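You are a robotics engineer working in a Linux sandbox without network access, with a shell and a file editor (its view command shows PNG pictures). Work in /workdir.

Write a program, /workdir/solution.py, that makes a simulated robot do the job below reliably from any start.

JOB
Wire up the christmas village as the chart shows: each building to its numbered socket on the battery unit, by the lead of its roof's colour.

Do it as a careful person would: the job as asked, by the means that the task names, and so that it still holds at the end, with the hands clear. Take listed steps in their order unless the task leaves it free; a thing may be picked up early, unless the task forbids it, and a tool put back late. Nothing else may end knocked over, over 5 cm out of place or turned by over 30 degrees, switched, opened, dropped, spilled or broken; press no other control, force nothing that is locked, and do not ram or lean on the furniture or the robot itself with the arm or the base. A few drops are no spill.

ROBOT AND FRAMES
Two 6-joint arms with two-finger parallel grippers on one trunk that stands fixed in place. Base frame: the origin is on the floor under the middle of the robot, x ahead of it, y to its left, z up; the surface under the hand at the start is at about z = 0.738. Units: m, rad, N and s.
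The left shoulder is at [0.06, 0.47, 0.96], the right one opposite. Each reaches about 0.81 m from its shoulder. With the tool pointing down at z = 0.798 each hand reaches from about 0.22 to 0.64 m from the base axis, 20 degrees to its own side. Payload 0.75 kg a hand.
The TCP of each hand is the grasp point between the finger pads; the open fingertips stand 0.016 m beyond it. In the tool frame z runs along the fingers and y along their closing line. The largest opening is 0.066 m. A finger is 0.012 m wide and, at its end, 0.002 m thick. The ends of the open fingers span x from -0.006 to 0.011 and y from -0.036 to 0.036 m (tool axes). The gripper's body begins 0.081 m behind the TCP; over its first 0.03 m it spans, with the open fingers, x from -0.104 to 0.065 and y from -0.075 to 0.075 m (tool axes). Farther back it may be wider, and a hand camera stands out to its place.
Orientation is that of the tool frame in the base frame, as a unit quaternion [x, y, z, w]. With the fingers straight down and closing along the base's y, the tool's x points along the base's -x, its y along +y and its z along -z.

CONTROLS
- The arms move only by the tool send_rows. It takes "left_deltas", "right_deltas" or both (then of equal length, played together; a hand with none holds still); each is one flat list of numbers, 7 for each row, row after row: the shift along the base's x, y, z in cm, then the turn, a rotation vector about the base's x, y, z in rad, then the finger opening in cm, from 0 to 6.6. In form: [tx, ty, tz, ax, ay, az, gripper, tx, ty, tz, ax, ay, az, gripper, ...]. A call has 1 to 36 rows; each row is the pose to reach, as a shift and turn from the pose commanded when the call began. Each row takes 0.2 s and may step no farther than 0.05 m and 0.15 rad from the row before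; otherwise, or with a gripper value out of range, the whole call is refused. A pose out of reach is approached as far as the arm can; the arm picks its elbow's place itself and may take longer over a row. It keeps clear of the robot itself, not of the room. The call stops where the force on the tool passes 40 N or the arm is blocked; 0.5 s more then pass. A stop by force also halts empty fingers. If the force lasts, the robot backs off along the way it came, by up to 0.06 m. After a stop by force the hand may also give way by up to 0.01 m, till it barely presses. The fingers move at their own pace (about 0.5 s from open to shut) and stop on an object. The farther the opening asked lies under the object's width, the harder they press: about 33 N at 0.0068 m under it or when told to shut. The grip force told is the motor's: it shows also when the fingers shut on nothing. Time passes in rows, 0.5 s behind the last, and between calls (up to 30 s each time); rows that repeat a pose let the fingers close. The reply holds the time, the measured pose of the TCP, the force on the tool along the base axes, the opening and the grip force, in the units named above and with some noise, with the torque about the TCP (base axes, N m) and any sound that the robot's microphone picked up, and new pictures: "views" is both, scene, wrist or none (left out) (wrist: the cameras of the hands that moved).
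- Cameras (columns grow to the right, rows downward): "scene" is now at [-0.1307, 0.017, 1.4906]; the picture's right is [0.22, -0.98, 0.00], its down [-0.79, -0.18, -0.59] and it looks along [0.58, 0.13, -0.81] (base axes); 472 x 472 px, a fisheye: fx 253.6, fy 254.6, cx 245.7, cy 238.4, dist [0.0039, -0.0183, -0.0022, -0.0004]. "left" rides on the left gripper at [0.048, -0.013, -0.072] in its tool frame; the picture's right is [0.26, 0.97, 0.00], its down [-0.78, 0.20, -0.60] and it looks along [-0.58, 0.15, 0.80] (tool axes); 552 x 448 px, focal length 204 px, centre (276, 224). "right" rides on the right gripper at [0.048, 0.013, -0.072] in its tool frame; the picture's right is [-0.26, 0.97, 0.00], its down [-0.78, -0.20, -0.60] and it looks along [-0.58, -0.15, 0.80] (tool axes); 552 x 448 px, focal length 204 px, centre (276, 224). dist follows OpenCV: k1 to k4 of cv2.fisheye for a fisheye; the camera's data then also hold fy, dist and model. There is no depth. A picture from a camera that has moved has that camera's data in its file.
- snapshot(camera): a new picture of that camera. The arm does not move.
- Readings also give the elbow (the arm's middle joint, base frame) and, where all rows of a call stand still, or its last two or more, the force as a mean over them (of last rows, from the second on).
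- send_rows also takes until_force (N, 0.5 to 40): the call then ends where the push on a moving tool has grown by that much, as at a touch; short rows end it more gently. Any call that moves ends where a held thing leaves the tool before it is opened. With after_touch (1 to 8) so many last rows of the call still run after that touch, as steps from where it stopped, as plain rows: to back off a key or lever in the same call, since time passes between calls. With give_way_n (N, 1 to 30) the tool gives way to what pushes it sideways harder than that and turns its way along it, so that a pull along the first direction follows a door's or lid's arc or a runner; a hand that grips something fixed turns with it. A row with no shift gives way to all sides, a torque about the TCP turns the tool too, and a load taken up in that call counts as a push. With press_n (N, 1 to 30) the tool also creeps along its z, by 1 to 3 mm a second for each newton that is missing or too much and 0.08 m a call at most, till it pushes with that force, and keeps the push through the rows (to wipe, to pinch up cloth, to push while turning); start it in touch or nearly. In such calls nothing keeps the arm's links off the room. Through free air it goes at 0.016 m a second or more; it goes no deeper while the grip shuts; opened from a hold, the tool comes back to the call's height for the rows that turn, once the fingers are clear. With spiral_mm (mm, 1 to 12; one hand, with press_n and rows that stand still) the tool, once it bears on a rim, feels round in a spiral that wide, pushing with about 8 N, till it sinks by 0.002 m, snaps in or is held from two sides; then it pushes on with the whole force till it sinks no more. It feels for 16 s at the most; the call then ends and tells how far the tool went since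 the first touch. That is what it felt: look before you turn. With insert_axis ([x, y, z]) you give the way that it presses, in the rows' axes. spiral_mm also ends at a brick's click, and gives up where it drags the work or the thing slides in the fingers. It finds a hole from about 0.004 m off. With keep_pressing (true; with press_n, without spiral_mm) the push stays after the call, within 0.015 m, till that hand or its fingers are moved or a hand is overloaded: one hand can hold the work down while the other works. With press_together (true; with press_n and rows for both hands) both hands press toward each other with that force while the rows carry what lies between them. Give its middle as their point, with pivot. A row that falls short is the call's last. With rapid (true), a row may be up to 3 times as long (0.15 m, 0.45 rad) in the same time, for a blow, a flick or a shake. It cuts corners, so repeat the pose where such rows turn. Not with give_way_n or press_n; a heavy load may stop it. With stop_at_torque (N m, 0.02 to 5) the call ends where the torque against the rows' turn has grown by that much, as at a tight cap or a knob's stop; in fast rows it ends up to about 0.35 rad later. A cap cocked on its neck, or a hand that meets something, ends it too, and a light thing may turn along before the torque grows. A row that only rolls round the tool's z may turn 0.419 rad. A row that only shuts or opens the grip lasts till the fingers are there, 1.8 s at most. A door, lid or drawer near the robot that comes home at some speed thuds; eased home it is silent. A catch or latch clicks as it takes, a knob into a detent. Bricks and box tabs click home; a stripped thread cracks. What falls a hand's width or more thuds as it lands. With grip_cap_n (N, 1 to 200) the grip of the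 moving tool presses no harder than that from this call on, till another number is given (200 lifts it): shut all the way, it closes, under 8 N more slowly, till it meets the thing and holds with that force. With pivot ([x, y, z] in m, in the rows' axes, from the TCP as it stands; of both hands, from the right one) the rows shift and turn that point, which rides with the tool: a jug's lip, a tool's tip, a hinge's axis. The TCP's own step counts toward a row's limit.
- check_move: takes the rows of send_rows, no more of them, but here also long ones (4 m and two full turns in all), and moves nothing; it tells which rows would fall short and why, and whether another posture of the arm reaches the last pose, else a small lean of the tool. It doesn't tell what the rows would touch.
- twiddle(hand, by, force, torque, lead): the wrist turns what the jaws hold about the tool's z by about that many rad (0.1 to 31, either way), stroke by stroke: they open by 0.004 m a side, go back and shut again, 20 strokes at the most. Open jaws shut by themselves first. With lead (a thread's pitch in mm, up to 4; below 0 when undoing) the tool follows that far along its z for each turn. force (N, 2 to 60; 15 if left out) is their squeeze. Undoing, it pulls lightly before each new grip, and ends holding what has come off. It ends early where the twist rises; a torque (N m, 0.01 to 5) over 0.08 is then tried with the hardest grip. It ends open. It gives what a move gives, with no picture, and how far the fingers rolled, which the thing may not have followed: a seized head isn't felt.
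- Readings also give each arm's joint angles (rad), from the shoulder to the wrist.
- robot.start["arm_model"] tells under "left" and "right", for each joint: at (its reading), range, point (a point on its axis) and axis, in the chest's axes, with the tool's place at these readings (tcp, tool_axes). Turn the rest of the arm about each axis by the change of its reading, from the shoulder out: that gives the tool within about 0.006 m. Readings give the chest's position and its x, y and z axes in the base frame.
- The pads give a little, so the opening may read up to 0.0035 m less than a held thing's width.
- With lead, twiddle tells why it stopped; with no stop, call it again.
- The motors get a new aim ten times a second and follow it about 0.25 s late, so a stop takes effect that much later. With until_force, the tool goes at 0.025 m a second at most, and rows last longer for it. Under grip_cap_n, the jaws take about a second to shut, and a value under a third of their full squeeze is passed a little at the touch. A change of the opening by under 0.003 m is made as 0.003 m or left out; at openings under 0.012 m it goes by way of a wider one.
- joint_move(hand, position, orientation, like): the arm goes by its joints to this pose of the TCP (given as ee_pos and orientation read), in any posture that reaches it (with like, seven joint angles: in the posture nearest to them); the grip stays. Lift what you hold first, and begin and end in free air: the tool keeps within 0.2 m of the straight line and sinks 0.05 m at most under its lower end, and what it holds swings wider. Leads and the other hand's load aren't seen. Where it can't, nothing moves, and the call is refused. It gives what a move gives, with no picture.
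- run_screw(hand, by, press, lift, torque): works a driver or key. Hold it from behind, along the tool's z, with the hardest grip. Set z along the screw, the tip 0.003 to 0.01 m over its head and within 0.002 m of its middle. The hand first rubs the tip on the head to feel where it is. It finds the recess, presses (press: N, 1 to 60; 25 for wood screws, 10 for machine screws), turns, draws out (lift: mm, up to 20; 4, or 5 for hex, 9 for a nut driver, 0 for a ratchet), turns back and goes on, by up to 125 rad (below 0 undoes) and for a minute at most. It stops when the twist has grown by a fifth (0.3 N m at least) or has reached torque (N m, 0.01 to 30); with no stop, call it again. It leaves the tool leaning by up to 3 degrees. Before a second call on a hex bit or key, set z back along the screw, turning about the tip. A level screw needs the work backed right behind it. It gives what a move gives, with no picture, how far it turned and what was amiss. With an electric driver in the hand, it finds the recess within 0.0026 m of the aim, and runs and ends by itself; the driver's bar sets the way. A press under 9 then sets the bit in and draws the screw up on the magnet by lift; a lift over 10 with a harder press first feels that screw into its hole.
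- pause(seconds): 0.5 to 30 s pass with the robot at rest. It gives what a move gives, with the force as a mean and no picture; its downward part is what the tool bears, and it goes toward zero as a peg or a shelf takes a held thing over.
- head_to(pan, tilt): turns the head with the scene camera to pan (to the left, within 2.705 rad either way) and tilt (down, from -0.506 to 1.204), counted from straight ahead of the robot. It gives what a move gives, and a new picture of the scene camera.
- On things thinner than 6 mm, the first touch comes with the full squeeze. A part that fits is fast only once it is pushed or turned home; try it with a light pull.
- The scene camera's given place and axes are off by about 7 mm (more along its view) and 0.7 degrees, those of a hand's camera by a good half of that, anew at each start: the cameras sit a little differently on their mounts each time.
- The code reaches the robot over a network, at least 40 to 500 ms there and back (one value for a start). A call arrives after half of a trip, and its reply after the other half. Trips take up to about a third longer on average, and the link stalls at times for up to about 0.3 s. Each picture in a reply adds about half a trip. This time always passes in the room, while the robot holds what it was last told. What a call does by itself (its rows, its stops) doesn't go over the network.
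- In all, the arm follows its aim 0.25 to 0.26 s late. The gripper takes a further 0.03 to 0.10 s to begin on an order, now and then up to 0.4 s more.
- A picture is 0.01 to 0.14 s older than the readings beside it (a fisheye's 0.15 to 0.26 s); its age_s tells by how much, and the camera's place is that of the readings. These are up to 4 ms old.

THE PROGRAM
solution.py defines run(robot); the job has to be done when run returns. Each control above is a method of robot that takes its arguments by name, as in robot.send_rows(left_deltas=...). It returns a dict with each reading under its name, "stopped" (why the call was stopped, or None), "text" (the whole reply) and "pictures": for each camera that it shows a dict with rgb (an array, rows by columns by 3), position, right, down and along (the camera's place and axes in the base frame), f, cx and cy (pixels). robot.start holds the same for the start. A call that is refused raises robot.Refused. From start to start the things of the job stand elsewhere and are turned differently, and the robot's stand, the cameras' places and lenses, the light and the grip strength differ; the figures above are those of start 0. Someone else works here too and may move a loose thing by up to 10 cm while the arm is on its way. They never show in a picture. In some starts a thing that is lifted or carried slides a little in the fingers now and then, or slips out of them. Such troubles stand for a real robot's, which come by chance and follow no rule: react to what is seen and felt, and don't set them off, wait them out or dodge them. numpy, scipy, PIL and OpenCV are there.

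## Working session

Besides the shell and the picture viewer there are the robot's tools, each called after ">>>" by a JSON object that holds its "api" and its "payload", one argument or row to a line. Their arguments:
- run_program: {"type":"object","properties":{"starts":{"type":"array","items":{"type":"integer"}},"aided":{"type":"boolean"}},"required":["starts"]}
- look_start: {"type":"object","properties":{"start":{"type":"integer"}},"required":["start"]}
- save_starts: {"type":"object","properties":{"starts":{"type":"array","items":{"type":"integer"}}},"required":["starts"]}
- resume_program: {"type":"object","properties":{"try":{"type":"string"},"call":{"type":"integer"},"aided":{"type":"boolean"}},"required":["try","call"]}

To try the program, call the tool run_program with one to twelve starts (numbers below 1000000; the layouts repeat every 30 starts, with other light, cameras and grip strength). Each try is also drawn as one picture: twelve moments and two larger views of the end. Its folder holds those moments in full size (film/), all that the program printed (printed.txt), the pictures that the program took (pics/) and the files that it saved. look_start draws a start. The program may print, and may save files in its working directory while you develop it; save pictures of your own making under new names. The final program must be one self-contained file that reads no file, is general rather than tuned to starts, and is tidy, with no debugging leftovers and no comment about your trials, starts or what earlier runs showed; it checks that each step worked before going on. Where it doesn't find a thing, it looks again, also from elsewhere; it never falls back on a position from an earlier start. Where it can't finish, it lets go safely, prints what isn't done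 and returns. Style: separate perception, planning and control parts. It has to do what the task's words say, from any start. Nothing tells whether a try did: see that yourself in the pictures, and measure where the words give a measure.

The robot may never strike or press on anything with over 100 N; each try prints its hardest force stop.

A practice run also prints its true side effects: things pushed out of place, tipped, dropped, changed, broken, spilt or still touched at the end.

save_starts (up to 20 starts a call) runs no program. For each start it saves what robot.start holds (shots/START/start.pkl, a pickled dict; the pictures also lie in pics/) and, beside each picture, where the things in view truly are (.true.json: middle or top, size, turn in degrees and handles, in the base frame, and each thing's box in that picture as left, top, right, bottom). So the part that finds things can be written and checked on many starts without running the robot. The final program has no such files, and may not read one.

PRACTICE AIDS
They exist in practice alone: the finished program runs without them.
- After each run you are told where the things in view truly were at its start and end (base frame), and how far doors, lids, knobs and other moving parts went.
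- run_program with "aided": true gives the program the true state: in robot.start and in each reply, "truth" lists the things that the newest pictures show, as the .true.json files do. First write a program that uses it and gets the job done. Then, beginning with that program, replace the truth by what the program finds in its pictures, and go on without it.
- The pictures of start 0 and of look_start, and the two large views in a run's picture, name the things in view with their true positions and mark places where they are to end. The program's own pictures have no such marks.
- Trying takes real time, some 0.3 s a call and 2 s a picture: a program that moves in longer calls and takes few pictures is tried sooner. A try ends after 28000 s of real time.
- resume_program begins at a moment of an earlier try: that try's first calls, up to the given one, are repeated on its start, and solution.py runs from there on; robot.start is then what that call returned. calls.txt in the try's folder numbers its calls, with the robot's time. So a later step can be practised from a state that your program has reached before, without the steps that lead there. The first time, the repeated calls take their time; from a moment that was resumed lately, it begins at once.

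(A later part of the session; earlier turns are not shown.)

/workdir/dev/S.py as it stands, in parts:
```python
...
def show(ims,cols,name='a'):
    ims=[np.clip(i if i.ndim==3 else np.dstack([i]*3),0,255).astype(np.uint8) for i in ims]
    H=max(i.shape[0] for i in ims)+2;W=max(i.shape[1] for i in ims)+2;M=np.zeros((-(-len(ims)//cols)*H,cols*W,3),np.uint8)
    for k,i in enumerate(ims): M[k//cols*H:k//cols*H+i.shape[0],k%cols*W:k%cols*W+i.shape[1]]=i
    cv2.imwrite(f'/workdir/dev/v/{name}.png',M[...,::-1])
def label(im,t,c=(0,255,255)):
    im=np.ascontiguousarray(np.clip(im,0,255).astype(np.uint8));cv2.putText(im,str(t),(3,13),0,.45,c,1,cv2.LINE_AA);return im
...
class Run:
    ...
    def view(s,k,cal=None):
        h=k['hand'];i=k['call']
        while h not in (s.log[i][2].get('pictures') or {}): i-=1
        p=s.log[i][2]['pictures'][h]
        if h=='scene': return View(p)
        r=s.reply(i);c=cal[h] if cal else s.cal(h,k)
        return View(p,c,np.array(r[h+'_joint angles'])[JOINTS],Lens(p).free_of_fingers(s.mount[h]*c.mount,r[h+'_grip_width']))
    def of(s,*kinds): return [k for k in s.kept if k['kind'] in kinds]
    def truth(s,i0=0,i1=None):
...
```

```bash
cd /workdir && cat src/30_cameras.py src/32_unit.py src/33_buildings.py
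```

```text
# ----------------------------------------------------------------------------
# Perception: pictures and calibration
# ----------------------------------------------------------------------------

class Calibration:
    """How far an arm's joints and its camera's mount are off from what is read."""
    SPREAD = np.array([0.03, 0.015, 0.015, 0.06, 0.06, 0.06] + [0.004] * 3 + [0.007] * 3)

    def __init__(self, kinematics):
        self.kinematics = kinematics
        self.values = np.zeros(12)

    @property
    def offsets(self):
        return self.values[:6]

    @property
    def mount(self):
        return Pose(self.values[6:9], turn(self.values[9:]))

    def true(self, angles, read):
        """Where a frame on the hand is that is read so at these joint readings."""
        forward = self.kinematics.forward
        return forward(angles + self.offsets) * forward(angles).inverse() * read


class Lens:
    def __init__(self, picture):
        self.size = np.array(picture["rgb"].shape[1::-1])
        self.focal = np.array([picture["f"], picture.get("fy", picture["f"])])
        self.centre = np.array([picture["cx"], picture["cy"]]) - 0.5
        self.fisheye = picture["dist"] if picture.get("model") == "fisheye" else None

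    def pixels(self, local):
        if self.fisheye is None:
            return self.centre + self.focal * local[..., :2] / np.maximum(local[..., 2:], 1e-3)
        off = np.maximum(np.linalg.norm(local[..., :2], axis=-1, keepdims=True), 1e-9)
        angle = np.arctan2(off, local[..., 2:])
        bent = angle * np.polyval([*self.fisheye[::-1], 1], angle**2)
        return self.centre + self.focal * local[..., :2] * bent / off

    def free_of_fingers(self, mount, opening, margin=0.002):
        """A mask of the pixels that the fingers leave free."""
        mask = np.ones(self.size[::-1], np.uint8)
        for side in (1, -1):
            sections = finger_sections(opening, side) + margin * np.array([1, -1, 1, -side, side])
            for k in range(len(sections) - 1):
                local = mount.to_local(outline_points(sections[k:k + 2], 0.01))
                pixels = self.pixels(local[local[:, 2] > 0.003])
                cv2.fillConvexPoly(mask, cv2.convexHull(pixels.astype(np.int32)), 0)
        return mask


def camera_pose(picture):
    axes = np.column_stack([picture["right"], picture["down"], picture["along"]])
    return Pose(picture["position"], Rotation.from_matrix(axes).as_matrix())


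class View:
    """A picture and where it was taken from; a hand's view follows that hand's calibration."""

    def __init__(self, picture, calibration=None, angles=None, free=None):
        self.rgb = picture["rgb"].astype(np.float32)
        self.lens = Lens(picture)
        self.read = camera_pose(picture)
        self.calibration, self.angles = calibration, angles
        self.free = np.ones(self.rgb.shape[:2], np.uint8) if free is None else free

    @property
    def camera(self):
        if self.calibration is None:
            return self.read
        return self.calibration.true(self.angles, self.read) * self.calibration.mount

    def pixels(self, points):
        return self.lens.pixels(self.camera.to_local(points))


class Patch:
    """A view laid flat onto a plane: rows run along the plane's x, columns along its y."""

    def __init__(self, view, plane, half_x, half_y, cell):
        self.plane, self.cell = plane, cell
        self.middle = np.round(np.array([half_x, half_y]) / cell).astype(int)
        self.points = self.place(np.moveaxis(np.indices(2 * self.middle + 1), 0, -1))
        pixels = np.clip(view.pixels(self.points), -9, 9999).astype(np.float32)
        self.rgb = cv2.remap(view.rgb, pixels, None, cv2.INTER_LINEAR, borderMode=cv2.BORDER_REPLICATE)
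        self.seen = cv2.remap(view.free, pixels, None, cv2.INTER_NEAREST) > 0

    def place(self, cells):
        return self.plane.p + (np.asarray(cells) - self.middle) * self.cell @ self.plane.R[:, :2].T

    def cells(self, points):
        return self.plane.to_local(points)[..., :2] / self.cell + self.middle

    def stencil(self, radius, yaw=0.0):
        """The x and y of a square of cells about its middle, in axes turned by yaw."""
        n = int(np.ceil(radius / self.cell))
        x, y = np.mgrid[-n:n + 1, -n:n + 1] * self.cell
        return x * np.cos(yaw) + y * np.sin(yaw), y * np.cos(yaw) - x * np.sin(yaw)


def likeness(image, pattern):
    """The normalised correlation of a pattern with an image, at each of the image's cells."""
    padded = np.pad(image, [(n // 2, n // 2) for n in pattern.shape], mode="edge")
    return cv2.matchTemplate(padded.astype(np.float32), pattern.astype(np.float32), cv2.TM_CCOEFF_NORMED)


def mean_over(image, shape):
    """The image's mean over a shape that is laid on each cell."""
    return cv2.filter2D(image.astype(np.float32), -1, (shape / shape.sum()).astype(np.float32),
                        borderType=cv2.BORDER_REPLICATE)


def peaks(score, least, apart):
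    """The cells of the local maxima, best first."""
    highest = cv2.dilate(score, np.ones((2 * apart + 1,) * 2, np.uint8))
    cells = np.argwhere((score >= highest) & (score > least))
    return cells[np.argsort(-score[tuple(cells.T)])]


@dataclass
class Sighting:
    """Where a view shows some named marks that lie at one height over the table."""
    view: View
    names: list
    height: float
    places: np.ndarray

    def __post_init__(self):
        self.pixels = self.view.pixels(self.places)


def adjust(sightings, table):
    """Fit calibrations, table height and marks to all sightings; the calibrations are updated.

    Returns the table's height, the marks' places by name, and each sighting's misfit in pixels.
    """
    calibrations = list(dict.fromkeys(s.view.calibration for s in sightings))
    marks = {name: np.r_[place[:2], s.height] for s in sightings for name, place in zip(s.names, s.places)}
    rows = [[list(marks).index(name) for name in s.names] for s in sightings]
    first, count = np.array(list(marks.values())), 12 * len(calibrations)

    def apply(x):
        for calibration, values in zip(calibrations, x[:count].reshape(-1, 12)):
            calibration.values = values * Calibration.SPREAD
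        return first + np.c_[x[count + 1:].reshape(-1, 2) * 0.01, np.full(len(first), table + x[count] * 0.01)]

    def misfits(x):
        places = apply(x)
        return [(s.view.pixels(places[row]) - s.pixels).ravel() for s, row in zip(sightings, rows)]

    start = np.concatenate([c.values / Calibration.SPREAD for c in calibrations] + [np.zeros(1 + 2 * len(first))])
    best = least_squares(lambda x: np.concatenate(misfits(x) + [x[:count + 1]]), start,
                         loss="soft_l1", f_scale=1.0, xtol=1e-5, ftol=1e-5).x
    return (table + best[count] * 0.01, dict(zip(marks, apply(best))),
            np.array([np.sqrt(np.mean(m**2)) for m in misfits(best)]))
# ----------------------------------------------------------------------------
# Perception: the battery unit
# ----------------------------------------------------------------------------

def find_unit_roughly(view, table):
    """The dark green box with white marks, in a view of the whole table."""
    patch = Patch(view, Pose([0.45, 0, table + UNIT_HEIGHT]), 0.4, 0.6, 0.004)
    red, green, _ = np.moveaxis(patch.rgb, -1, 0)
    greenish = np.clip((green - red) / (green + red + 20), -0.15, 0.1)
    pale = patch.rgb.min(-1)
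    ground = cv2.morphologyEx(pale, cv2.MORPH_OPEN, np.ones((7, 7), np.uint8))
    marked = (pale - ground) / (pale + ground + 20)
    best = (0.2, None)
    for yaw in np.radians(np.arange(-88, 92, 4)):
        x, y = patch.stencil(0.16, yaw)
        inside = (abs(x + 0.005) < 0.04) & (abs(y) < 0.125)
        around = (abs(x + 0.012) < 0.07) & (abs(y) < 0.15) & ~inside
        marks = (abs(x + 0.014) < 0.024) & (abs(y) < 0.11) & (np.cos(2 * np.pi * y / SOCKET_PITCH) < -0.3)
        score = (mean_over(greenish, inside) - mean_over(greenish, around)
                 + mean_over(marked, marks) - mean_over(marked, inside & ~marks))
        if score.max() > best[0]:
            best = (score.max(), Pose.level(patch.place(np.unravel_index(score.argmax(), score.shape)), yaw))
    return best[1]


def find_rings(patch):
    """The places of the white rings round empty sockets."""
    radius = np.hypot(*patch.stencil(RING_RADIUS + 0.003))
    ring = cv2.GaussianBlur(((radius > HOLE_RADIUS) & (radius < RING_RADIUS)).astype(np.float32), (0, 0), 1)
    pale = patch.rgb.min(-1)
    contrast = mean_over(pale, ring) / (mean_over(pale, radius < HOLE_RADIUS) + 5)
    score = likeness(pale, ring) * patch.seen * (contrast > 1.15)
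    return patch.place(peaks(score, 0.55, int(0.012 / patch.cell))[:20])


def white_middle(view, frame, half_x, half_y):
    """The middle of the white mark that lies in a window, or None if it isn't wholly there."""
    patch = Patch(view, frame, half_x, half_y, 0.0004)
    pale = patch.rgb.min(-1)
    rim = np.ones(pale.shape, bool)
    rim[2:-2, 2:-2] = False
    terms = np.dstack([*np.indices(pale.shape), np.ones(pale.shape)])
    lift = pale - terms @ np.linalg.lstsq(terms[rim], pale[rim], rcond=None)[0]
    top = np.percentile(lift, 97)
    weight = np.clip(lift / max(top, 1) - 0.35, 0, 0.3)
    if top < 20 or not patch.seen.all() or weight[rim].mean() > 0.004:
        return None
    return np.tensordot(weight / weight.sum(), patch.points, 2)


def sight_unit(view, rough):
    """The rings and digits of the whole, empty battery unit, looked for about a rough pose."""
    rings = find_rings(Patch(view, rough, 0.12, 0.22, 0.001))
    for ends in combinations(rings, 2):
        first, last = sorted(ends, key=lambda p: -rough.to_local(p)[1])
        scale = np.linalg.norm(first - last) / ((SOCKETS - 1) * SOCKET_PITCH)
        gaps = np.linalg.norm(np.linspace(first, last, SOCKETS)[:, None] - rings, axis=-1)
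        if not 0.8 < scale < 1.25 or gaps.min(1).max() > 0.006:
            continue
        yaw = yaw_of(first - last) - np.pi / 2
        found = {}
        for number, ring in enumerate(rings[gaps.argmin(1)], 1):
            digit = ring + heading(yaw) * DIGIT_OFFSET * scale
            found["ring", number] = white_middle(view, Pose.level(ring, yaw), 0.0125 * scale, 0.014 * scale)
            found["digit", number] = white_middle(view, Pose.level(digit, yaw), 0.0145 * scale, 0.015 * scale)
        found = {name: place for name, place in found.items() if place is not None}
        if len(found) >= SOCKETS:
            return Sighting(view, list(found), UNIT_HEIGHT, np.array(list(found.values())))
    return None


def unit_from_marks(marks):
    rings = np.array([marks["ring", number] for number in range(1, SOCKETS + 1)])
    return Pose.level(rings.mean(0), yaw_of(socket_places()[:, 1] @ rings) - np.pi / 2)
# ----------------------------------------------------------------------------
# Perception: the buildings and the chart
# ----------------------------------------------------------------------------

def find_holes(patch):
    """The places of small, round, dark holes in something white, the clearest first."""
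    x, y = patch.stencil(0.009)
    radius, bearing = np.hypot(x, y), np.arctan2(y, x)
    pale, bright = patch.rgb.min(-1), patch.rgb.max(-1)
    rim = (radius > HOLE_RADIUS + 0.002) & (radius < 0.008)
    sectors = np.array([mean_over(pale, rim & (np.cos(bearing - a) > 0.9)) for a in np.arange(8) * np.pi / 4])
    score = (sectors.min(0) - mean_over(bright, radius < HOLE_RADIUS - 0.0013)) / (mean_over(bright, rim) + 25)
    return patch.place(peaks(score * (mean_over(patch.seen, rim) > 0.99), 0.15, int(0.012 / patch.cell)))


def dark_middle(view, place):
    """The middle of the hole that lies about this place."""
    for _ in range(2):
        patch = Patch(view, Pose(place), 0.006, 0.006, 0.0002)
        grey, radius = patch.rgb.mean(-1), np.linalg.norm(patch.points - place, axis=-1)
        light, dark = np.median(grey[(radius > 0.0055) & (radius < 0.0075)]), np.percentile(grey, 5)
        weight = np.clip((light - grey) / max(light - dark, 1) - 0.3, 0, 0.3) * (radius < 0.0055) + 1e-9
        place = np.tensordot(weight / weight.sum(), patch.points, 2)
    return place


def base_yaw(view, hole):
    """The turn of a building, from the edges of the part of its base that lies before the house."""
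    patch = Patch(view, Pose(hole), 0.08, 0.08, 0.001)
    pale = cv2.GaussianBlur(cv2.morphologyEx(patch.rgb.min(-1), cv2.MORPH_CLOSE,
                                             cv2.getStructuringElement(cv2.MORPH_ELLIPSE, (9, 9))), (0, 0), 1.5)
    slopes = np.dstack(np.gradient(pale)) * patch.seen[..., None]

    def outline(yaw):
        x, y, _ = np.moveaxis(Pose.level(hole, yaw).to_local(patch.points), -1, 0)
        along, across = slopes @ heading(yaw)[:2], slopes @ heading(yaw + np.pi / 2)[:2]
        edges = [(along, -x, abs(y) < 0.04, 0.026), (-across, y, abs(x + 0.003) < 0.024, 0.044),
                 (across, -y, abs(x + 0.003) < 0.024, 0.044)]
        return sum(np.convolve(np.histogram(out[part], 24, (least, least + 0.024), weights=rise[part])[0],
                               [1, 2, 1]).max() for rise, out, part, least in edges)

    return max(np.radians(np.arange(-44, 45, 2)), key=outline)


@dataclass
class BuildingSeen:
    view: View
    frame: Pose
    white: np.ndarray
    roof: np.ndarray


def find_buildings(view, middle, half_x, half_y):
    """The buildings about a place on the bases' level: a hole in a white base, a roof behind it."""
    found = []
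    for hole in find_holes(Patch(view, Pose(middle), half_x, half_y, 0.001)):
        around = Patch(view, Pose(hole), 0.014, 0.014, 0.001)
        white = np.median(around.rgb, (0, 1))
        plain = np.abs(around.rgb - white).max(-1) < 0.15 * white.max()
        if (plain & around.seen).mean() < 0.72 or white.min() < 0.55 * white.max():
            continue
        hole = dark_middle(view, hole)
        frame = Pose.level(hole, base_yaw(view, hole))
        slope = Patch(view, frame * Pose([0.044, 0, 0.064], turn([0, -np.pi / 4, 0])), 0.005, 0.034, 0.001)
        if slope.seen.mean() > 0.7:
            found.append(BuildingSeen(view, frame, white, np.median(slope.rgb[slope.seen], 0) / white))
    return found
```

```bash
cd /workdir && cat src/40_planning.py src/50_control.py src/60_job.py dev/tail.py dev/S.py dev/build.sh dev/ed.py
```

```text
# ----------------------------------------------------------------------------
# Planning: postures, routes and places to look from
# ----------------------------------------------------------------------------

JOINT_MARGIN = 0.1
FOREARM_RADIUS = 0.045
GAZE = unit([0.0, -0.62, 1.0])              # in the camera's frame, into the part free of fingers


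def frame_from(z, x):
    """The rotation with this z axis whose x axis is nearest to the given one."""
    z = unit(z)
    x = unit(x - z * (x @ z))
    return np.column_stack([x, np.cross(z, x), z])


class Planner:
    """Chooses one arm's motions among the known obstacles. Postures are true joint angles."""

    def __init__(self, arm, village):
        self.arm, self.village, self.kinematics = arm, village, arm.kinematics

    def allowed(self, q, margin=JOINT_MARGIN):
        return q is not None and self.kinematics.margin(q - self.arm.calibration.offsets) > margin

    def postures(self, pose):
        return [q for q in self.kinematics.postures(pose) if self.allowed(q)]

    def clearance(self, q, opening, blocks):
        """The least distance of the hand and the forearm from the obstacles."""
        tool, _, places = self.kinematics.chain(q)
        hand, forearm = tool.to_world(hand_points(opening)), np.linspace(places[2], places[3], 10)
        points = np.vstack([hand, forearm])
        radii = np.r_[np.zeros(len(hand)), np.full(len(forearm), FOREARM_RADIUS)]
        lowest = (points[:, 2] - radii).min()
        return min([(block.distance(points) - radii).min() for block in blocks
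                    if block.top > lowest - 0.05], default=0.05)

    def legs(self, start, goal, stray, depth=4):
        """Postures between which even joint motion keeps the TCP near the straight line."""
        forward = self.kinematics.forward
        middle = (forward(start).p + forward(goal).p) / 2
        off = forward((start + goal) / 2).p - middle
        if depth == 0 or (np.linalg.norm(off) < stray and off[2] > -0.03):
            return [goal]
        halfway = self.kinematics.placed(middle, (start + goal)[3:] / 2)
        return self.legs(start, halfway, stray, depth - 1) + self.legs(halfway, goal, stray, depth - 1)

    def route(self, goal, opening, stray=0.1):
        """A clear way from the present posture, rising no higher than it has to."""
        start, blocks = self.arm.posture, self.village.blocks()
        ends = [(self.kinematics.forward(q).p, q[3:]) for q in (start, goal)]
        wanted = min(0.02, *(self.clearance(q, opening, blocks) - 0.003 for q in (start, goal)))
        heights = max(place[2] for place, _ in ends) + np.array([-1, 0, 0.04, 0.08, 0.13, 0.2])
        best = (-np.inf, None)
        for height, share in product(heights, (1, 0.3)):
            stops = [start, *(self.kinematics.placed(np.r_[place[:2], height], wrist)
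                              for place, wrist in ends if height > place[2] + 0.01), goal]
            path = [q for a, b in zip(stops, stops[1:]) for q in self.legs(a, b, stray * share)]
            swept = np.vstack([np.linspace(a, b, 2 + int(effort(a, b) / 0.12)) for a, b in zip([start] + path, path)])
            clearance = min(self.clearance(q, opening, blocks) for q in swept[1:])
            if not all(self.allowed(q, 0.02) for q in path):
                continue
            if clearance >= wanted:
                return path
            best = max(best, (clearance, path), key=lambda option: option[0])
        return best[1] if best[0] > min(0, wanted) else None

    def rest_posture(self):
        """Fingers down, close before the shoulder: clear of the table, the other arm and the head's view."""
        place = self.kinematics.shoulder + [0.24, 0.03 * SIDE[self.arm.hand], 0.09]
        return self.kinematics.postures(Pose(place, frame_from(-UP, -heading(0))))[0]

    def viewpoints(self, points, directions, distances):
        """Postures from which the open hand's camera sees all the points."""
        target, blocks, mount = np.mean(points, 0), self.village.blocks(), self.arm.mount
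        free, aimed = self.arm.free_pixels(WIDE_OPEN), frame_from(GAZE, np.array([1.0, 0, 0])).T
        found = []
        for direction, distance, spin in product(directions, distances, np.radians(np.arange(0, 360, 30))):
            axes = frame_from(direction, heading(0.1)) @ turn(UP * spin) @ aimed
            camera = Pose(target - direction * distance, axes)
            tool = camera * mount.inverse()
            pixels = self.arm.lens.pixels(camera.to_local(points)).astype(int)
            if tool.R[2, 2] > -0.15 or (pixels < 8).any() or (pixels >= self.arm.lens.size - 8).any():
                continue
            if free[pixels[:, 1], pixels[:, 0]].all() and self.in_front(tool):
                found += [q for q in self.postures(tool) if self.clearance(q, WIDE_OPEN, blocks) > 0.02]
        return found

    def in_front(self, tool):
        """Whether the hand and wrist keep well away from the robot's own trunk and shoulder."""
        ends = np.array([tool.p, tool.p - tool.R[:, 2] * WRIST_TO_TCP]) - self.kinematics.shoulder
        return ends[:, 0].min() > 0.08 and np.linalg.norm(ends[:, :2], axis=1).min() > 0.2


def looking_down(azimuths, dips):
    """Directions of view for all pairs of these angles, given in degrees."""
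    return [heading(a) * np.cos(d) - UP * np.sin(d) for a, d in product(np.radians(azimuths), np.radians(dips))]


def effort(a, b):
    """About how long it takes from one posture to another."""
    return float(np.linalg.norm((a - b) * [2, 2, 2, 1, 1, 1]))


def varied(postures, start, count):
    """Some postures that differ as much as can be, in an order that makes a short tour."""
    weighted = np.array(postures) * [3, 3, 3, 1, 1.5, 0.7]
    chosen = [int(np.argmin([effort(q, start) for q in postures]))]
    while len(chosen) < min(count, len(postures)):
        chosen.append(int(np.linalg.norm(weighted[:, None] - weighted[chosen], axis=-1).min(1).argmax()))
    tour = [start] + [postures[i] for i in chosen]
    for _, (i, j) in product(range(4), combinations(range(1, len(tour) + 1), 2)):
        other = tour[:i] + tour[i:j][::-1] + tour[j:]
        if sum(map(effort, other, other[1:])) < sum(map(effort, tour, tour[1:])):
            tour = other
    return tour[1:]
# ----------------------------------------------------------------------------
# Control: one arm
# ----------------------------------------------------------------------------

class Setback(Exception):
    """A step did not work out; the job may try it another way."""


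SAG = np.array([0, -0.016, -0.010, 0, 0, 0])            # how far the joints' aim lies off where they rest
FRICTION = np.array([0.004, 0.010, 0.009, 0.004, 0.004, 0.004])   # and how far it must lead to move them
ROW_SHIFT, ROW_TURN, ROWS_PER_CALL = 0.048, 0.145, 36


class Arm:
    """Moves one arm through true postures, and keeps track of what its motors aim at."""

    def __init__(self, robot, hand):
        self.robot, self.hand = robot, hand
        self.kinematics = Kinematics(hand, robot.start["arm_model"][hand], robot.start["chest position"])
        self.calibration = Calibration(self.kinematics)
        self.note(robot.start)
        picture = robot.start["pictures"][hand]
        self.lens, self.nominal_mount = Lens(picture), self.read.inverse() * camera_pose(picture)
        self.opening = WIDE_OPEN
        self.aim = self.read

    def note(self, reply):
        self.reply = reply
        self.angles = np.array(self.reading("joint angles"))[JOINTS]
        self.read = Pose(self.reading("ee_pos"), Rotation.from_quat(self.reading("orientation")).as_matrix())

    def reading(self, name):
        return self.reply[f"{self.hand}_{name}"]

    @property
    def posture(self):
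        return self.angles + self.calibration.offsets

    @property
    def pose(self):
        return self.calibration.true(self.angles, self.read)

    @property
    def mount(self):
        return self.nominal_mount * self.calibration.mount

    def free_pixels(self, opening):
        return self.lens.free_of_fingers(self.mount, opening)

    def look(self):
        picture = self.robot.snapshot(camera=self.hand)["pictures"][self.hand]
        return View(picture, self.calibration, self.angles, self.free_pixels(self.reading("grip_width")))

    def send(self, aims, **options):
        """Play aims for the motors, split into rows and calls of allowed length."""
        rows = []
        for a, b in zip([self.aim] + aims, aims):
            steps = 1 + int(max(np.linalg.norm(b.p - a.p) / ROW_SHIFT,
                                np.linalg.norm(rotvec_of(b.R @ a.R.T)) / ROW_TURN))
            rows += [a.toward(b, (i + 1) / steps) for i in range(steps)]
        for first in range(0, len(rows), ROWS_PER_CALL):
            part = rows[first:first + ROWS_PER_CALL]
            deltas = [[*100 * (row.p - self.aim.p), *rotvec_of(row.R @ self.aim.R.T), round(100 * self.opening, 3)]
                      for row in part]
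            self.note(self.robot.send_rows(**{f"{self.hand}_deltas": np.ravel(deltas).tolist()}, **options))
            self.aim = part[-1]
            self.check_arrival()

    def check_arrival(self):
        trouble = self.reply["stopped"] or next((key for key in self.reply if "out of reach" in key), None)
        if trouble:
            self.aim = self.kinematics.forward(self.angles + SAG)
            raise Setback(f"the {self.hand} arm did not arrive: {trouble}")

    def travel(self, path):
        """Go by the joints from one posture to the next."""
        for posture in path:
            angles = posture - self.calibration.offsets + SAG
            aim = self.kinematics.forward(angles)
            try:
                self.note(self.robot.joint_move(hand=self.hand, position=aim.p.tolist(),
                                                orientation=Rotation.from_matrix(aim.R).as_quat().tolist(),
                                                like=np.insert(angles, 2, 0).tolist()))
            except self.robot.Refused as refusal:
                raise Setback(f"the {self.hand} arm can't go there: {refusal}") from None
            self.aim = aim
            self.check_arrival()
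        self.rest()

    def rest(self):
        self.note(self.robot.pause(seconds=0.5))
# ----------------------------------------------------------------------------
# The job
# ----------------------------------------------------------------------------

class Job:
    def __init__(self, robot):
        self.robot = robot
        self.village = Village()
        self.arms = {hand: Arm(robot, hand) for hand in SIDE}
        self.planners = {arm: Planner(arm, self.village) for arm in self.arms.values()}

    def go(self, arm, posture):
        path = self.planners[arm].route(posture, arm.opening)
        if path is None:
            raise Setback("no clear way")
        arm.travel(path)
        NOTE("go", arm.hand, len(path), np.round((arm.posture - posture) * 1e3))

    def overview(self):
        for arm in self.arms.values():
            self.go(arm, self.planners[arm].rest_posture())
        self.robot.head_to(pan=0.0, tilt=0.9)
        return View(self.robot.snapshot(camera="scene")["pictures"]["scene"])

    def look_at(self, arm, points, directions, distances):
        options = self.planners[arm].viewpoints(points, directions, distances)
        NOTE("options", len(options))
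        if not options:
            return None
        self.go(arm, min(options, key=lambda q: effort(q, arm.posture)))
        return arm.look()

    def run(self):
        v = self.village
        view = self.overview()
        KEEP("scene", view)
        v.unit = find_unit_roughly(view, v.table)
        sightings = []
        for arm in self.arms.values():
            corners = v.unit.to_world([[x, y, 0] for x in (-0.05, 0.02) for y in np.linspace(-0.125, 0.125, 6)])
            options = self.planners[arm].viewpoints(corners, looking_down(range(0, 360, 30), (42, 58, 75)), (0.17, 0.22, 0.28))
            NOTE("cal options", len(options))
            for q in varied(options, arm.posture, 12):
                try:
                    self.go(arm, q)
                except Setback as e:
                    NOTE(e)
                    continue
                view = arm.look()
                KEEP("cal", view)
                seen = sight_unit(view, v.unit)
                NOTE("seen", seen and len(seen.names))
                sightings += [seen] if seen else []
            v.table, marks, misfits = adjust(sightings, v.table)
            v.unit = unit_from_marks(marks)
            NOTE("fit", v.table, v.unit.p, misfits)
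            side = SIDE[arm.hand]
            for kind, x, y, z, hx, hy, dirs, dist in (
                    [("houses", v.unit.p[0] + 0.15, v.unit.p[1] + side * y, 0.03, 0.08, 0.16, looking_down((-30, -15, 0, 15, 30), (50, 60)), (0.28, 0.32)) for y in (0.04, 0.2, 0.36)] +
                    [("leads", v.unit.p[0] + x, v.unit.p[1] + side * y, 0.0, 0.06, 0.07, looking_down(range(0, 360, 45), (70, 85)), (0.26, 0.32)) for x, y in ((0.04, 0.26), (-0.1, 0.26), (-0.1, 0.08))] +
                    [("chart", v.unit.p[0] + 0.33, v.unit.p[1], 0.18, 0.06, 0.2, looking_down((-20, 0, 20), (30, 38)), (0.42, 0.48))]):
                try:
                    view = self.look_at(arm, np.array([[x + a * hx, y + b * hy, v.table + z] for a in (-1, 0, 1) for b in (-1, 0, 1)]), dirs, dist)
                except Setback as e:
                    NOTE(e)
                    continue
                if view:
                    KEEP(kind, view)
            self.go(arm, self.planners[arm].rest_posture())


def run(robot):
    Job(robot).run()


# ---- development wrapper ----
import pickle, time, traceback
np.set_printoptions(linewidth=200, suppress=True, precision=4)
cv2.setNumThreads(1)
_LOG, _KEPT, _OUT = [], [], open("notes.txt", "w")
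_JOB = []


def NOTE(*a):
    r = _LOG[-1][2]
    print(f"[{len(_LOG) - 1} {r.get('time_s')}]", *a, file=_OUT, flush=True)


def KEEP(kind, view=None, **more):
    job = _JOB[0]
    hand = [h for h, a in job.arms.items() if view is not None and a.calibration is view.calibration]
    _KEPT.append(dict(kind=kind, call=len(_LOG) - 1, hand=hand[0] if hand else "scene",
                      cal={h: a.calibration.values.copy() for h, a in job.arms.items()}, village=_plain(job.village), **_plain(more)))


def _plain(x):
    if isinstance(x, dict):
    if isinstance(x, (list, tuple)):
        return type(x)(_plain(v) for v in x)
    if type(x).__name__ in ("View", "Arm", "Patch"):
        return None
    if hasattr(x, "__dict__") and not isinstance(x, np.ndarray):
        return {"__class__": type(x).__name__, **_plain(vars(x))}
    return x


class _Spy:
    def __init__(self, robot):
        self._robot, self.start, self.Refused = robot, robot.start, robot.Refused
        _LOG.append(("start", {}, robot.start))

    def __getattr__(self, name):
        def call(**k):
            r = getattr(self._robot, name)(**k)
            _LOG.append((name, k, r))
            if _JOB:
                r["_aim"] = {h: (a.aim.p, a.aim.R) for h, a in _JOB[0].arms.items()}
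            return r
        return call


_run, _init = run, Job.__init__


def _spy_init(self, robot):
    _init(self, robot)
    _JOB.append(self)


Job.__init__ = _spy_init


def run(robot):
    t0, c0 = time.time(), time.process_time()
    try:
        _run(_Spy(robot))
    except Exception:
        NOTE("CRASH", traceback.format_exc())
        print("CRASH", traceback.format_exc()[-600:])
    finally:
        NOTE("real", round(time.time() - t0), "cpu", round(time.process_time() - c0))
        pickle.dump((_LOG, _KEPT), open("log.pkl", "wb"))
"""load src/*.py as one namespace"""
import glob,pickle,json,time,sys,os
for _f in sorted(glob.glob('/workdir/src/*.py')): exec(compile(open(_f).read(),_f,'exec'))
np.set_printoptions(linewidth=200,suppress=True,precision=2)
def show(ims,cols,name='a'):
    ims=[np.clip(i if i.ndim==3 else np.dstack([i]*3),0,255).astype(np.uint8) for i in ims]
    H=max(i.shape[0] for i in ims)+2;W=max(i.shape[1] for i in ims)+2;M=np.zeros((-(-len(ims)//cols)*H,cols*W,3),np.uint8)
    for k,i in enumerate(ims): M[k//cols*H:k//cols*H+i.shape[0],k%cols*W:k%cols*W+i.shape[1]]=i
    cv2.imwrite(f'/workdir/dev/v/{name}.png',M[...,::-1])
def label(im,t,c=(0,255,255)):
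    im=np.ascontiguousarray(np.clip(im,0,255).astype(np.uint8));cv2.putText(im,str(t),(3,13),0,.45,c,1,cv2.LINE_AA);return im
def revive(x):
    if isinstance(x,dict):
        d={k:revive(v) for k,v in x.items() if k!='__class__'}
        if '__class__' in x:
            o=object.__new__(globals()[x['__class__']]);o.__dict__.update(d);return o
        return d
    if isinstance(x,(list,tuple)): return type(x)(revive(v) for v in x)
    return x
class Run:
    def __init__(s,name):
        if not os.path.isdir(name): name=sorted(glob.glob(f'/workdir/runs/{name}'))[-1]
        s.name=name;s.log,s.kept=pickle.load(open(name+'/log.pkl','rb'));s.kept=[revive(k) for k in s.kept];s0=s.log[0][2]
        s.kin={h:Kinematics(h,s0['arm_model'][h],s0['chest position']) for h in SIDE}
        s.mount={h:s.rpose(s0,h).inverse()*camera_pose(s0['pictures'][h]) for h in SIDE}
    def rpose(s,r,h): return Pose(r[h+'_ee_pos'],Rotation.from_quat(r[h+'_orientation']).as_matrix())
    def reply(s,i):
        while 'left_ee_pos' not in s.log[i][2]: i-=1
        return s.log[i][2]
    def cal(s,h,k=None):
        c=Calibration(s.kin[h]);c.values=(k or s.kept[-1])['cal'][h].copy();return c
    def view(s,k,cal=None):
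        h=k['hand'];i=k['call']
        while h not in (s.log[i][2].get('pictures') or {}): i-=1
        p=s.log[i][2]['pictures'][h]
        if h=='scene': return View(p)
        r=s.reply(i);c=cal[h] if cal else s.cal(h,k)
        return View(p,c,np.array(r[h+'_joint angles'])[JOINTS],Lens(p).free_of_fingers(s.mount[h]*c.mount,r[h+'_grip_width']))
    def of(s,*kinds): return [k for k in s.kept if k['kind'] in kinds]
    def truth(s,i0=0,i1=None):
        T={}
        for n,k,r in s.log[i0:i1]:
            for t in r.get('truth') or []:
                if 'plug' in t['name']:
                    L=T.setdefault(t['name'],[]);L[:]=[u for u in L if np.linalg.norm(np.subtract(u['centre'],t['centre']))>.008][-1:]+[t]
                else: T[t['name']]=t
        return T
#!/bin/bash
# build.sh [final]
cd /workdir
python3 - "$@" <<'P'
import glob,sys,re
s="\n\n".join(open(f).read() for f in sorted(glob.glob('src/*.py')))
if 'final' in sys.argv:
    s="".join(l for l in s.splitlines(True) if not re.match(r'\s*(NOTE|KEEP)\(',l))
else: s+=open('dev/tail.py').read()
compile(s,'solution.py','exec');open('solution.py','w').write(s);print(len(s.splitlines()),'lines')
P
def sub(f,old,new,n=1):
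    f='/workdir/'+f;s=open(f).read();assert s.count(old)>=1,(f,old);assert n!=1 or s.count(old)==1,('many',f,old);open(f,'w').write(s.replace(old,new))
def between(f,a,b,new):
    f='/workdir/'+f;s=open(f).read();i=s.index(a);j=s.index(b,i+1) if b else len(s);open(f,'w').write(s[:i]+new+s[j:])
```

```bash
cd /workdir && ls runs runs/016_start0 runs/010_start0 runs/010_start0/pics | head -120; cat dev/lab.py; cat dev/mv.py
```

```text
runs:
002_start1
004_start0
005_start0
005_start1
005_start2
005_start3
006_start0
007_start0
008_start0
009_start0
010_start0
011_start0
012_start0
012_start1
013_start1
014_start0
014_start10
014_start11
014_start12
014_start2
014_start3
014_start4
014_start5
014_start6
014_start7
014_start8
014_start9
015_start5
016_start0
016_start14
016_start15
016_start16
016_start23
016_start26

runs/010_start0:
calls.txt
film
film.png
lab.txt
log.pkl
pics
printed.txt
solution.py

runs/010_start0/pics:
041_left.json
041_left.png
043_left.json
043_left.png
044_left.json
044_left.png
046_left.json
046_left.png
047_left.json
047_left.png
049_left.json
049_left.png

runs/016_start0:
calls.txt
film
film.png
log.pkl
notes.txt
pics
printed.txt
solution.py
import pickle, time, os, json
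import numpy as np, cv2
from scipy.spatial.transform import Rotation
exec(open('/workdir/src/10_geometry.py').read())
np.set_printoptions(linewidth=200,suppress=True,precision=2)
def frame(z, x):
    z = unit(z); x = unit(x - z * (x @ z)); return np.column_stack([x, np.cross(z, x), z])
def pick_R(yaw, b):
    d = heading(yaw)
    return frame(d * np.cos(b) - UP * np.sin(b), d * np.sin(b) + UP * np.cos(b))
def plug_R(yaw, b):
    d = heading(yaw)
    return frame(d * np.sin(b) - UP * np.cos(b), -d * np.cos(b) - UP * np.sin(b))
def rpose(r,h): return Pose(r[h+'_ee_pos'],Rotation.from_quat(r[h+'_orientation']).as_matrix())
def rq(r,h): return np.array(r[h+'_joint angles'])[JOINTS]
def cpose(p): return Pose(p['position'],Rotation.from_matrix(np.column_stack([p['right'],p['down'],p['along']])).as_matrix())
CAL=pickle.load(open('/workdir/dev/cal4.pkl','rb'))
class Lab:
    def __init__(s,robot,start):
        s.r=robot;s.st=start;s0=pickle.load(open(f'/workdir/shots/{start}/start.pkl','rb'))
        s.kin={h:Kinematics(h,s0['arm_model'][h],s0['chest position']) for h in SIDE}
        s.off={h:CAL['off'][start*2+(h=='right')] for h in SIDE}
        if robot:
            s.last=robot.start;s.log=[('start',{},robot.start)];s.out=open('lab.txt','w')
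            s.cmd={h:rpose(s.last,h) for h in SIDE}
            s.grip={h:s.last[h+'_grip_width']*100 if s.last[h+'_finger_force']<3 else 0 for h in SIDE}
    def P(s,*a): print(*a,file=s.out,flush=True)
    def fix(s,r,h): q=rq(r,h);return s.kin[h].forward(q+s.off[h])*s.kin[h].forward(q).inverse()
    def true(s,h,r=None): r=r or s.last;return s.fix(r,h)*rpose(r,h)
    def cam(s,r,h,pic):
        a=s.st*2+(h=='right');c=s.fix(r,h)*cpose(pic)
        return Pose(c.p+s.true(h,r).R@CAL['mt'][a],c.R@turn(CAL['mr'][a]))
    def call(s,name,h=None,**k):
        r=getattr(s.r,name)(**k);s.log.append((name,k,r));r['_cmd']={a:(b.p,b.R) for a,b in s.cmd.items()}
        if 'left_ee_pos' in r: s.last=r
        if h:
            extra={a:b for a,b in r.items() if not a.startswith(('left','right','chest','head')) and a not in('text','pictures','truth','time_s','stopped','stops so far','_cmd')}
            q=rq(r,h);qc=s.kin[h].nearest(s.cmd[h],q)
            s.P(len(s.log)-1,name[:4],{a:b for a,b in k.items() if 'deltas' not in a and a not in('position','orientation','like','hand','views')} or '',r['time_s'],r['stopped'] or '',np.round(s.true(h).p*1e3,1),'F',r[h+'_contact_force'],'w',r[h+'_grip_width'],r[h+'_finger_force'],'cmd-q',np.round((qc-q)*1e3).astype(int),extra or '')
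        return r
    def rows(s,h,poses,grip=None,**k):
        if grip is not None: s.grip[h]=grip
        c=s.cmd[h];rows=[]
        for p in poses: rows+=[*(100*(p.p-c.p)),*rotvec_of(p.R@c.R.T),min(6.6,s.grip[h])]
        s.cmd[h]=poses[-1]
        return s.call('send_rows',h,**{h+'_deltas':[float(x) for x in rows]},**k)
    def tocmd(s,h,pose):
        q=s.kin[h].nearest(pose,rq(s.last,h)+s.off[h]);return s.kin[h].forward(q-s.off[h])
    def line(s,h,goal,speed=0.02,hold=0,n=None,**k):
        c=s.cmd[h];n=n or int(max(1,np.ceil(np.linalg.norm(goal.p-c.p)/speed),np.ceil(np.linalg.norm(rotvec_of(goal.R@c.R.T))/0.12)))
        return s.rows(h,[c.toward(goal,i/n) for i in range(1,n+1)]+[goal]*hold,**k)
    def step(s,h,d,**k): return s.line(h,s.cmd[h].shifted(np.array(d)),**k)
    def goto(s,h,pose,**k):
        g=s.tocmd(h,pose);m=rpose(s.last,h);c=s.cmd[h]
        r=s.line(h,Pose(c.p+g.p-m.p,g.R@m.R.T@c.R),**k);t=s.true(h)
        s.P('     err',np.round((t.p-pose.p)*1e3,1),np.degrees(rotvec_of(t.R@pose.R.T)));return r
    def jmove(s,h,pose,flip=None):
        kin=s.kin[h];q0=rq(s.last,h);Q=[q-s.off[h] for q in kin.postures(pose)]
        q=min([q for q in Q if kin.margin(q)>0.05],key=lambda q:abs(q-q0).sum()) if flip is None else Q[flip]
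        c=s.cmd[h]=kin.forward(q);s.P('     q',np.degrees(q).round())
        return s.call('joint_move',h,hand=h,position=c.p.tolist(),orientation=Rotation.from_matrix(c.R).as_quat().tolist(),like=np.insert(q,2,0).tolist())
    def restore(s,run,n):
        for name,k,r in pickle.load(open(f'/workdir/runs/{run}/log.pkl','rb'))[:n+1]:
            if '_cmd' in r: s.cmd={h:Pose(*v) for h,v in r['_cmd'].items()};continue
            if name=='joint_move': s.cmd[k['hand']]=Pose(k['position'],Rotation.from_quat(k['orientation']).as_matrix())
            for h in SIDE:
                if h+'_deltas' in k:
                    d=np.array(k[h+'_deltas'][-7:]);c=s.cmd[h];s.cmd[h]=Pose(c.p+d[:3]/100,turn(d[3:6])@c.R)
    def jrows(s,h,pose,flip=None,**k):
        kin=s.kin[h];q0=kin.nearest(s.cmd[h],rq(s.last,h));Q=[q-s.off[h] for q in kin.postures(pose)]
        q=min([q for q in Q if kin.margin(q)>0.05],key=lambda q:abs(q-q0).sum()) if flip is None else Q[flip]
        s.P('     q',np.degrees(q0).round(),np.degrees(q).round())
        for n in range(1,100):
            P=[kin.forward(q0+(q-q0)*i/n) for i in range(n+1)]
            if all(np.linalg.norm(a.p-b.p)<.04 and np.linalg.norm(rotvec_of(a.R@b.R.T))<.14 for a,b in zip(P,P[1:])) and abs(q-q0).max()/n<.15: break
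        P=P[1:]
        while len(P)>36: s.rows(h,P[:36]);P=P[36:]
        return s.rows(h,P,**k)
    def snap(s,c): return s.call('snapshot',camera=c)
    def save(s): pickle.dump(s.log,open('log.pkl','wb'))
def proj(c,P):
    d=c.to_local(P);return d[...,:2]/np.maximum(d[...,2:],1e-3)*203.6+[275.5,223.5]
def ortho(im,c,z,x0,x1,y0,y1,res):
    X,Y=np.meshgrid(np.arange(x1,x0,-res),np.arange(y1,y0,-res),indexing='ij')
    uv=proj(c,np.stack([X,Y,X*0+z],-1)).astype(np.float32);return cv2.remap(im,uv[...,0],uv[...,1],cv2.INTER_CUBIC)
#!/usr/bin/env python3
"""mv.py out cols scale files..."""
import sys,numpy as np,cv2,os
out,cols,sc=sys.argv[1],int(sys.argv[2]),float(sys.argv[3])
ims=[]
for f in sys.argv[4:]:
    crop=None
    if '@' in f: f,c=f.split('@'); crop=list(map(int,c.split(',')))
    im=cv2.imread(f)
    if crop: im=im[crop[1]:crop[3],crop[0]:crop[2]]
    im=cv2.resize(im,None,fx=sc,fy=sc,interpolation=cv2.INTER_CUBIC if sc>1 else cv2.INTER_AREA)
    cv2.putText(im,os.path.basename(f)[:-4],(4,16),0,0.55,(0,255,255),1,cv2.LINE_AA)
    ims.append(im)
H=max(i.shape[0] for i in ims);W=max(i.shape[1] for i in ims)
rows=(len(ims)+cols-1)//cols
M=np.zeros((rows*H,cols*W,3),np.uint8)
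for k,i in enumerate(ims): M[k//cols*H:k//cols*H+i.shape[0],k%cols*W:k%cols*W+i.shape[1]]=i
cv2.imwrite('/workdir/dev/v/'+out+'.png',M)
```

View /workdir/start0/pics/000_scene.png

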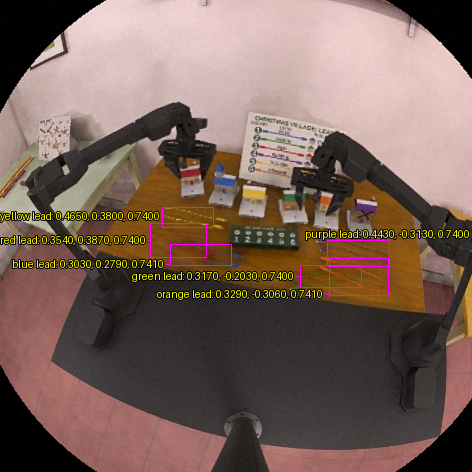

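```bash
cd /workdir && cat > dev/t.py <<'E'
import sys;sys.path.insert(0,'/workdir/dev')
from S import *
r=Run('016_start0')
ims=[label(r.view(k).rgb,k['kind']+k['hand']) for k in r.of('houses','leads','chart')]
show([ims[i] for i in (0,1,3,4,5,6)],3)
for k,v in r.truth().items(): print(k,v)
E
python3 dev/t.py | cut -c1-330; python3 dev/mv.py b 3 1 runs/010_start0/pics/*.png
```

```text
red lead {'name': 'red lead', 'centre': [0.354, 0.387, 0.74], 'corners': [[0.329, 0.25, 0.743], [0.405, 0.496, 0.739], [0.377, 0.508, 0.739], [0.294, 0.262, 0.743]], 'top_z': 0.743}
red plug [{'name': 'red plug', 'centre': [0.287, 0.242, 0.744], 'size': [0.012, 0.012, 0.046], 'yaw': 162.0, 'tilt': 90, 'foot_top_z': [0.737, 0.75]}, {'name': 'red plug', 'centre': [0.323, 0.231, 0.744], 'size': [0.012, 0.012, 0.046], 'yaw': 162.0, 'tilt': 90, 'foot_top_z': [0.738, 0.749]}]
blue lead {'name': 'blue lead', 'centre': [0.303, 0.279, 0.741], 'corners': [[0.29, 0.16, 0.743], [0.329, 0.159, 0.743], [0.32, 0.376, 0.742], [0.276, 0.376, 0.739]], 'top_z': 0.743}
blue plug [{'name': 'blue plug', 'centre': [0.289, 0.14, 0.744], 'size': [0.012, 0.012, 0.046], 'yaw': 178.0, 'tilt': 90, 'foot_top_z': [0.737, 0.75]}, {'name': 'blue plug', 'centre': [0.328, 0.138, 0.744], 'size': [0.012, 0.012, 0.046], 'yaw': 178.0, 'tilt': 90, 'foot_top_z': [0.737, 0.75]}]
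yellow lead {'name': 'yellow lead', 'centre': [0.465, 0.38, 0.74], 'corners': [[0.439, 0.259, 0.743], [0.476, 0.257, 0.743], [0.49, 0.486, 0.739], [0.456, 0.487, 0.739]], 'top_z': 0.743}
yellow plug [{'name': 'yellow plug', 'centre': [0.438, 0.239, 0.744], 'size': [0.012, 0.012, 0.046], 'yaw': 176.0, 'tilt': 90, 'foot_top_z': [0.737, 0.75]}, {'name': 'yellow plug', 'centre': [0.474, 0.236, 0.744], 'size': [0.012, 0.012, 0.046], 'yaw': 176.0, 'tilt': 90, 'foot_top_z': [0.737, 0.75]}]
green lead {'name': 'green lead', 'centre': [0.317, -0.203, 0.74], 'corners': [[0.341, -0.309, 0.739], [0.37, -0.295, 0.739], [0.289, -0.083, 0.743], [0.254, -0.097, 0.743]], 'top_z': 0.743}
green plug [{'name': 'green plug', 'centre': [0.246, -0.078, 0.744], 'size': [0.012, 0.012, 0.046], 'yaw': 23.0, 'tilt': 90, 'foot_top_z': [0.738, 0.75]}, {'name': 'green plug', 'centre': [0.281, -0.064, 0.744], 'size': [0.012, 0.012, 0.046], 'yaw': 23.0, 'tilt': 90, 'foot_top_z': [0.738, 0.75]}]
orange lead {'name': 'orange lead', 'centre': [0.329, -0.306, 0.741], 'corners': [[0.321, -0.41, 0.739], [0.378, -0.191, 0.743], [0.333, -0.184, 0.744], [0.292, -0.407, 0.739]], 'top_z': 0.744}
orange plug [{'name': 'orange plug', 'centre': [0.339, -0.164, 0.744], 'size': [0.012, 0.012, 0.046], 'yaw': -15.0, 'tilt': 90, 'foot_top_z': [0.737, 0.75]}, {'name': 'orange plug', 'centre': [0.38, -0.17, 0.744], 'size': [0.012, 0.012, 0.046], 'yaw': -5.0, 'tilt': 90, 'foot_top_z': [0.737, 0.75]}]
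purple lead {'name': 'purple lead', 'centre': [0.443, -0.313, 0.74], 'corners': [[0.445, -0.433, 0.739], [0.464, -0.171, 0.743], [0.43, -0.187, 0.743], [0.414, -0.43, 0.739]], 'top_z': 0.743}
purple plug [{'name': 'purple plug', 'centre': [0.455, -0.153, 0.744], 'size': [0.012, 0.012, 0.046], 'yaw': 25.0, 'tilt': 90, 'foot_top_z': [0.737, 0.75]}, {'name': 'purple plug', 'centre': [0.421, -0.168, 0.744], 'size': [0.012, 0.012, 0.046], 'yaw': 25.0, 'tilt': 90, 'foot_top_z': [0.737, 0.75]}]
battery unit {'name': 'battery unit', 'centre': [0.416, 0.058, 0.756], 'size': [0.25, 0.08, 0.036], 'yaw': -82.0, 'tilt': 0, 'foot_top_z': [0.738, 0.774]}
model school {'name': 'model school', 'centre': [0.576, -0.031, 0.793], 'size': [0.1, 0.124, 0.11], 'yaw': -73.0, 'tilt': 0, 'foot_top_z': [0.738, 0.848]}
model inn {'name': 'model inn', 'centre': [0.579, -0.171, 0.798], 'size': [0.1, 0.124, 0.12], 'yaw': -92.0, 'tilt': 0, 'foot_top_z': [0.738, 0.858]}
model cottage {'name': 'model cottage', 'centre': [0.572, 0.131, 0.787], 'size': [0.1, 0.124, 0.098], 'yaw': -87.0, 'tilt': 0, 'foot_top_z': [0.738, 0.836]}
model church {'name': 'model church', 'centre': [0.608, 0.262, 0.817], 'size': [0.1, 0.124, 0.158], 'yaw': -94.0, 'tilt': 0, 'foot_top_z': [0.738, 0.896]}
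model mill {'name': 'model mill', 'centre': [0.575, -0.315, 0.802], 'size': [0.1, 0.124, 0.128], 'yaw': -86.0, 'tilt': 0, 'foot_top_z': [0.738, 0.866]}
wiring chart {'name': 'wiring chart', 'centre': [0.789, 0.011, 0.872], 'size': [0.42, 0.19, 0.269], 'yaw': -96.0, 'tilt': 0, 'foot_top_z': [0.738, 1.007]}
```

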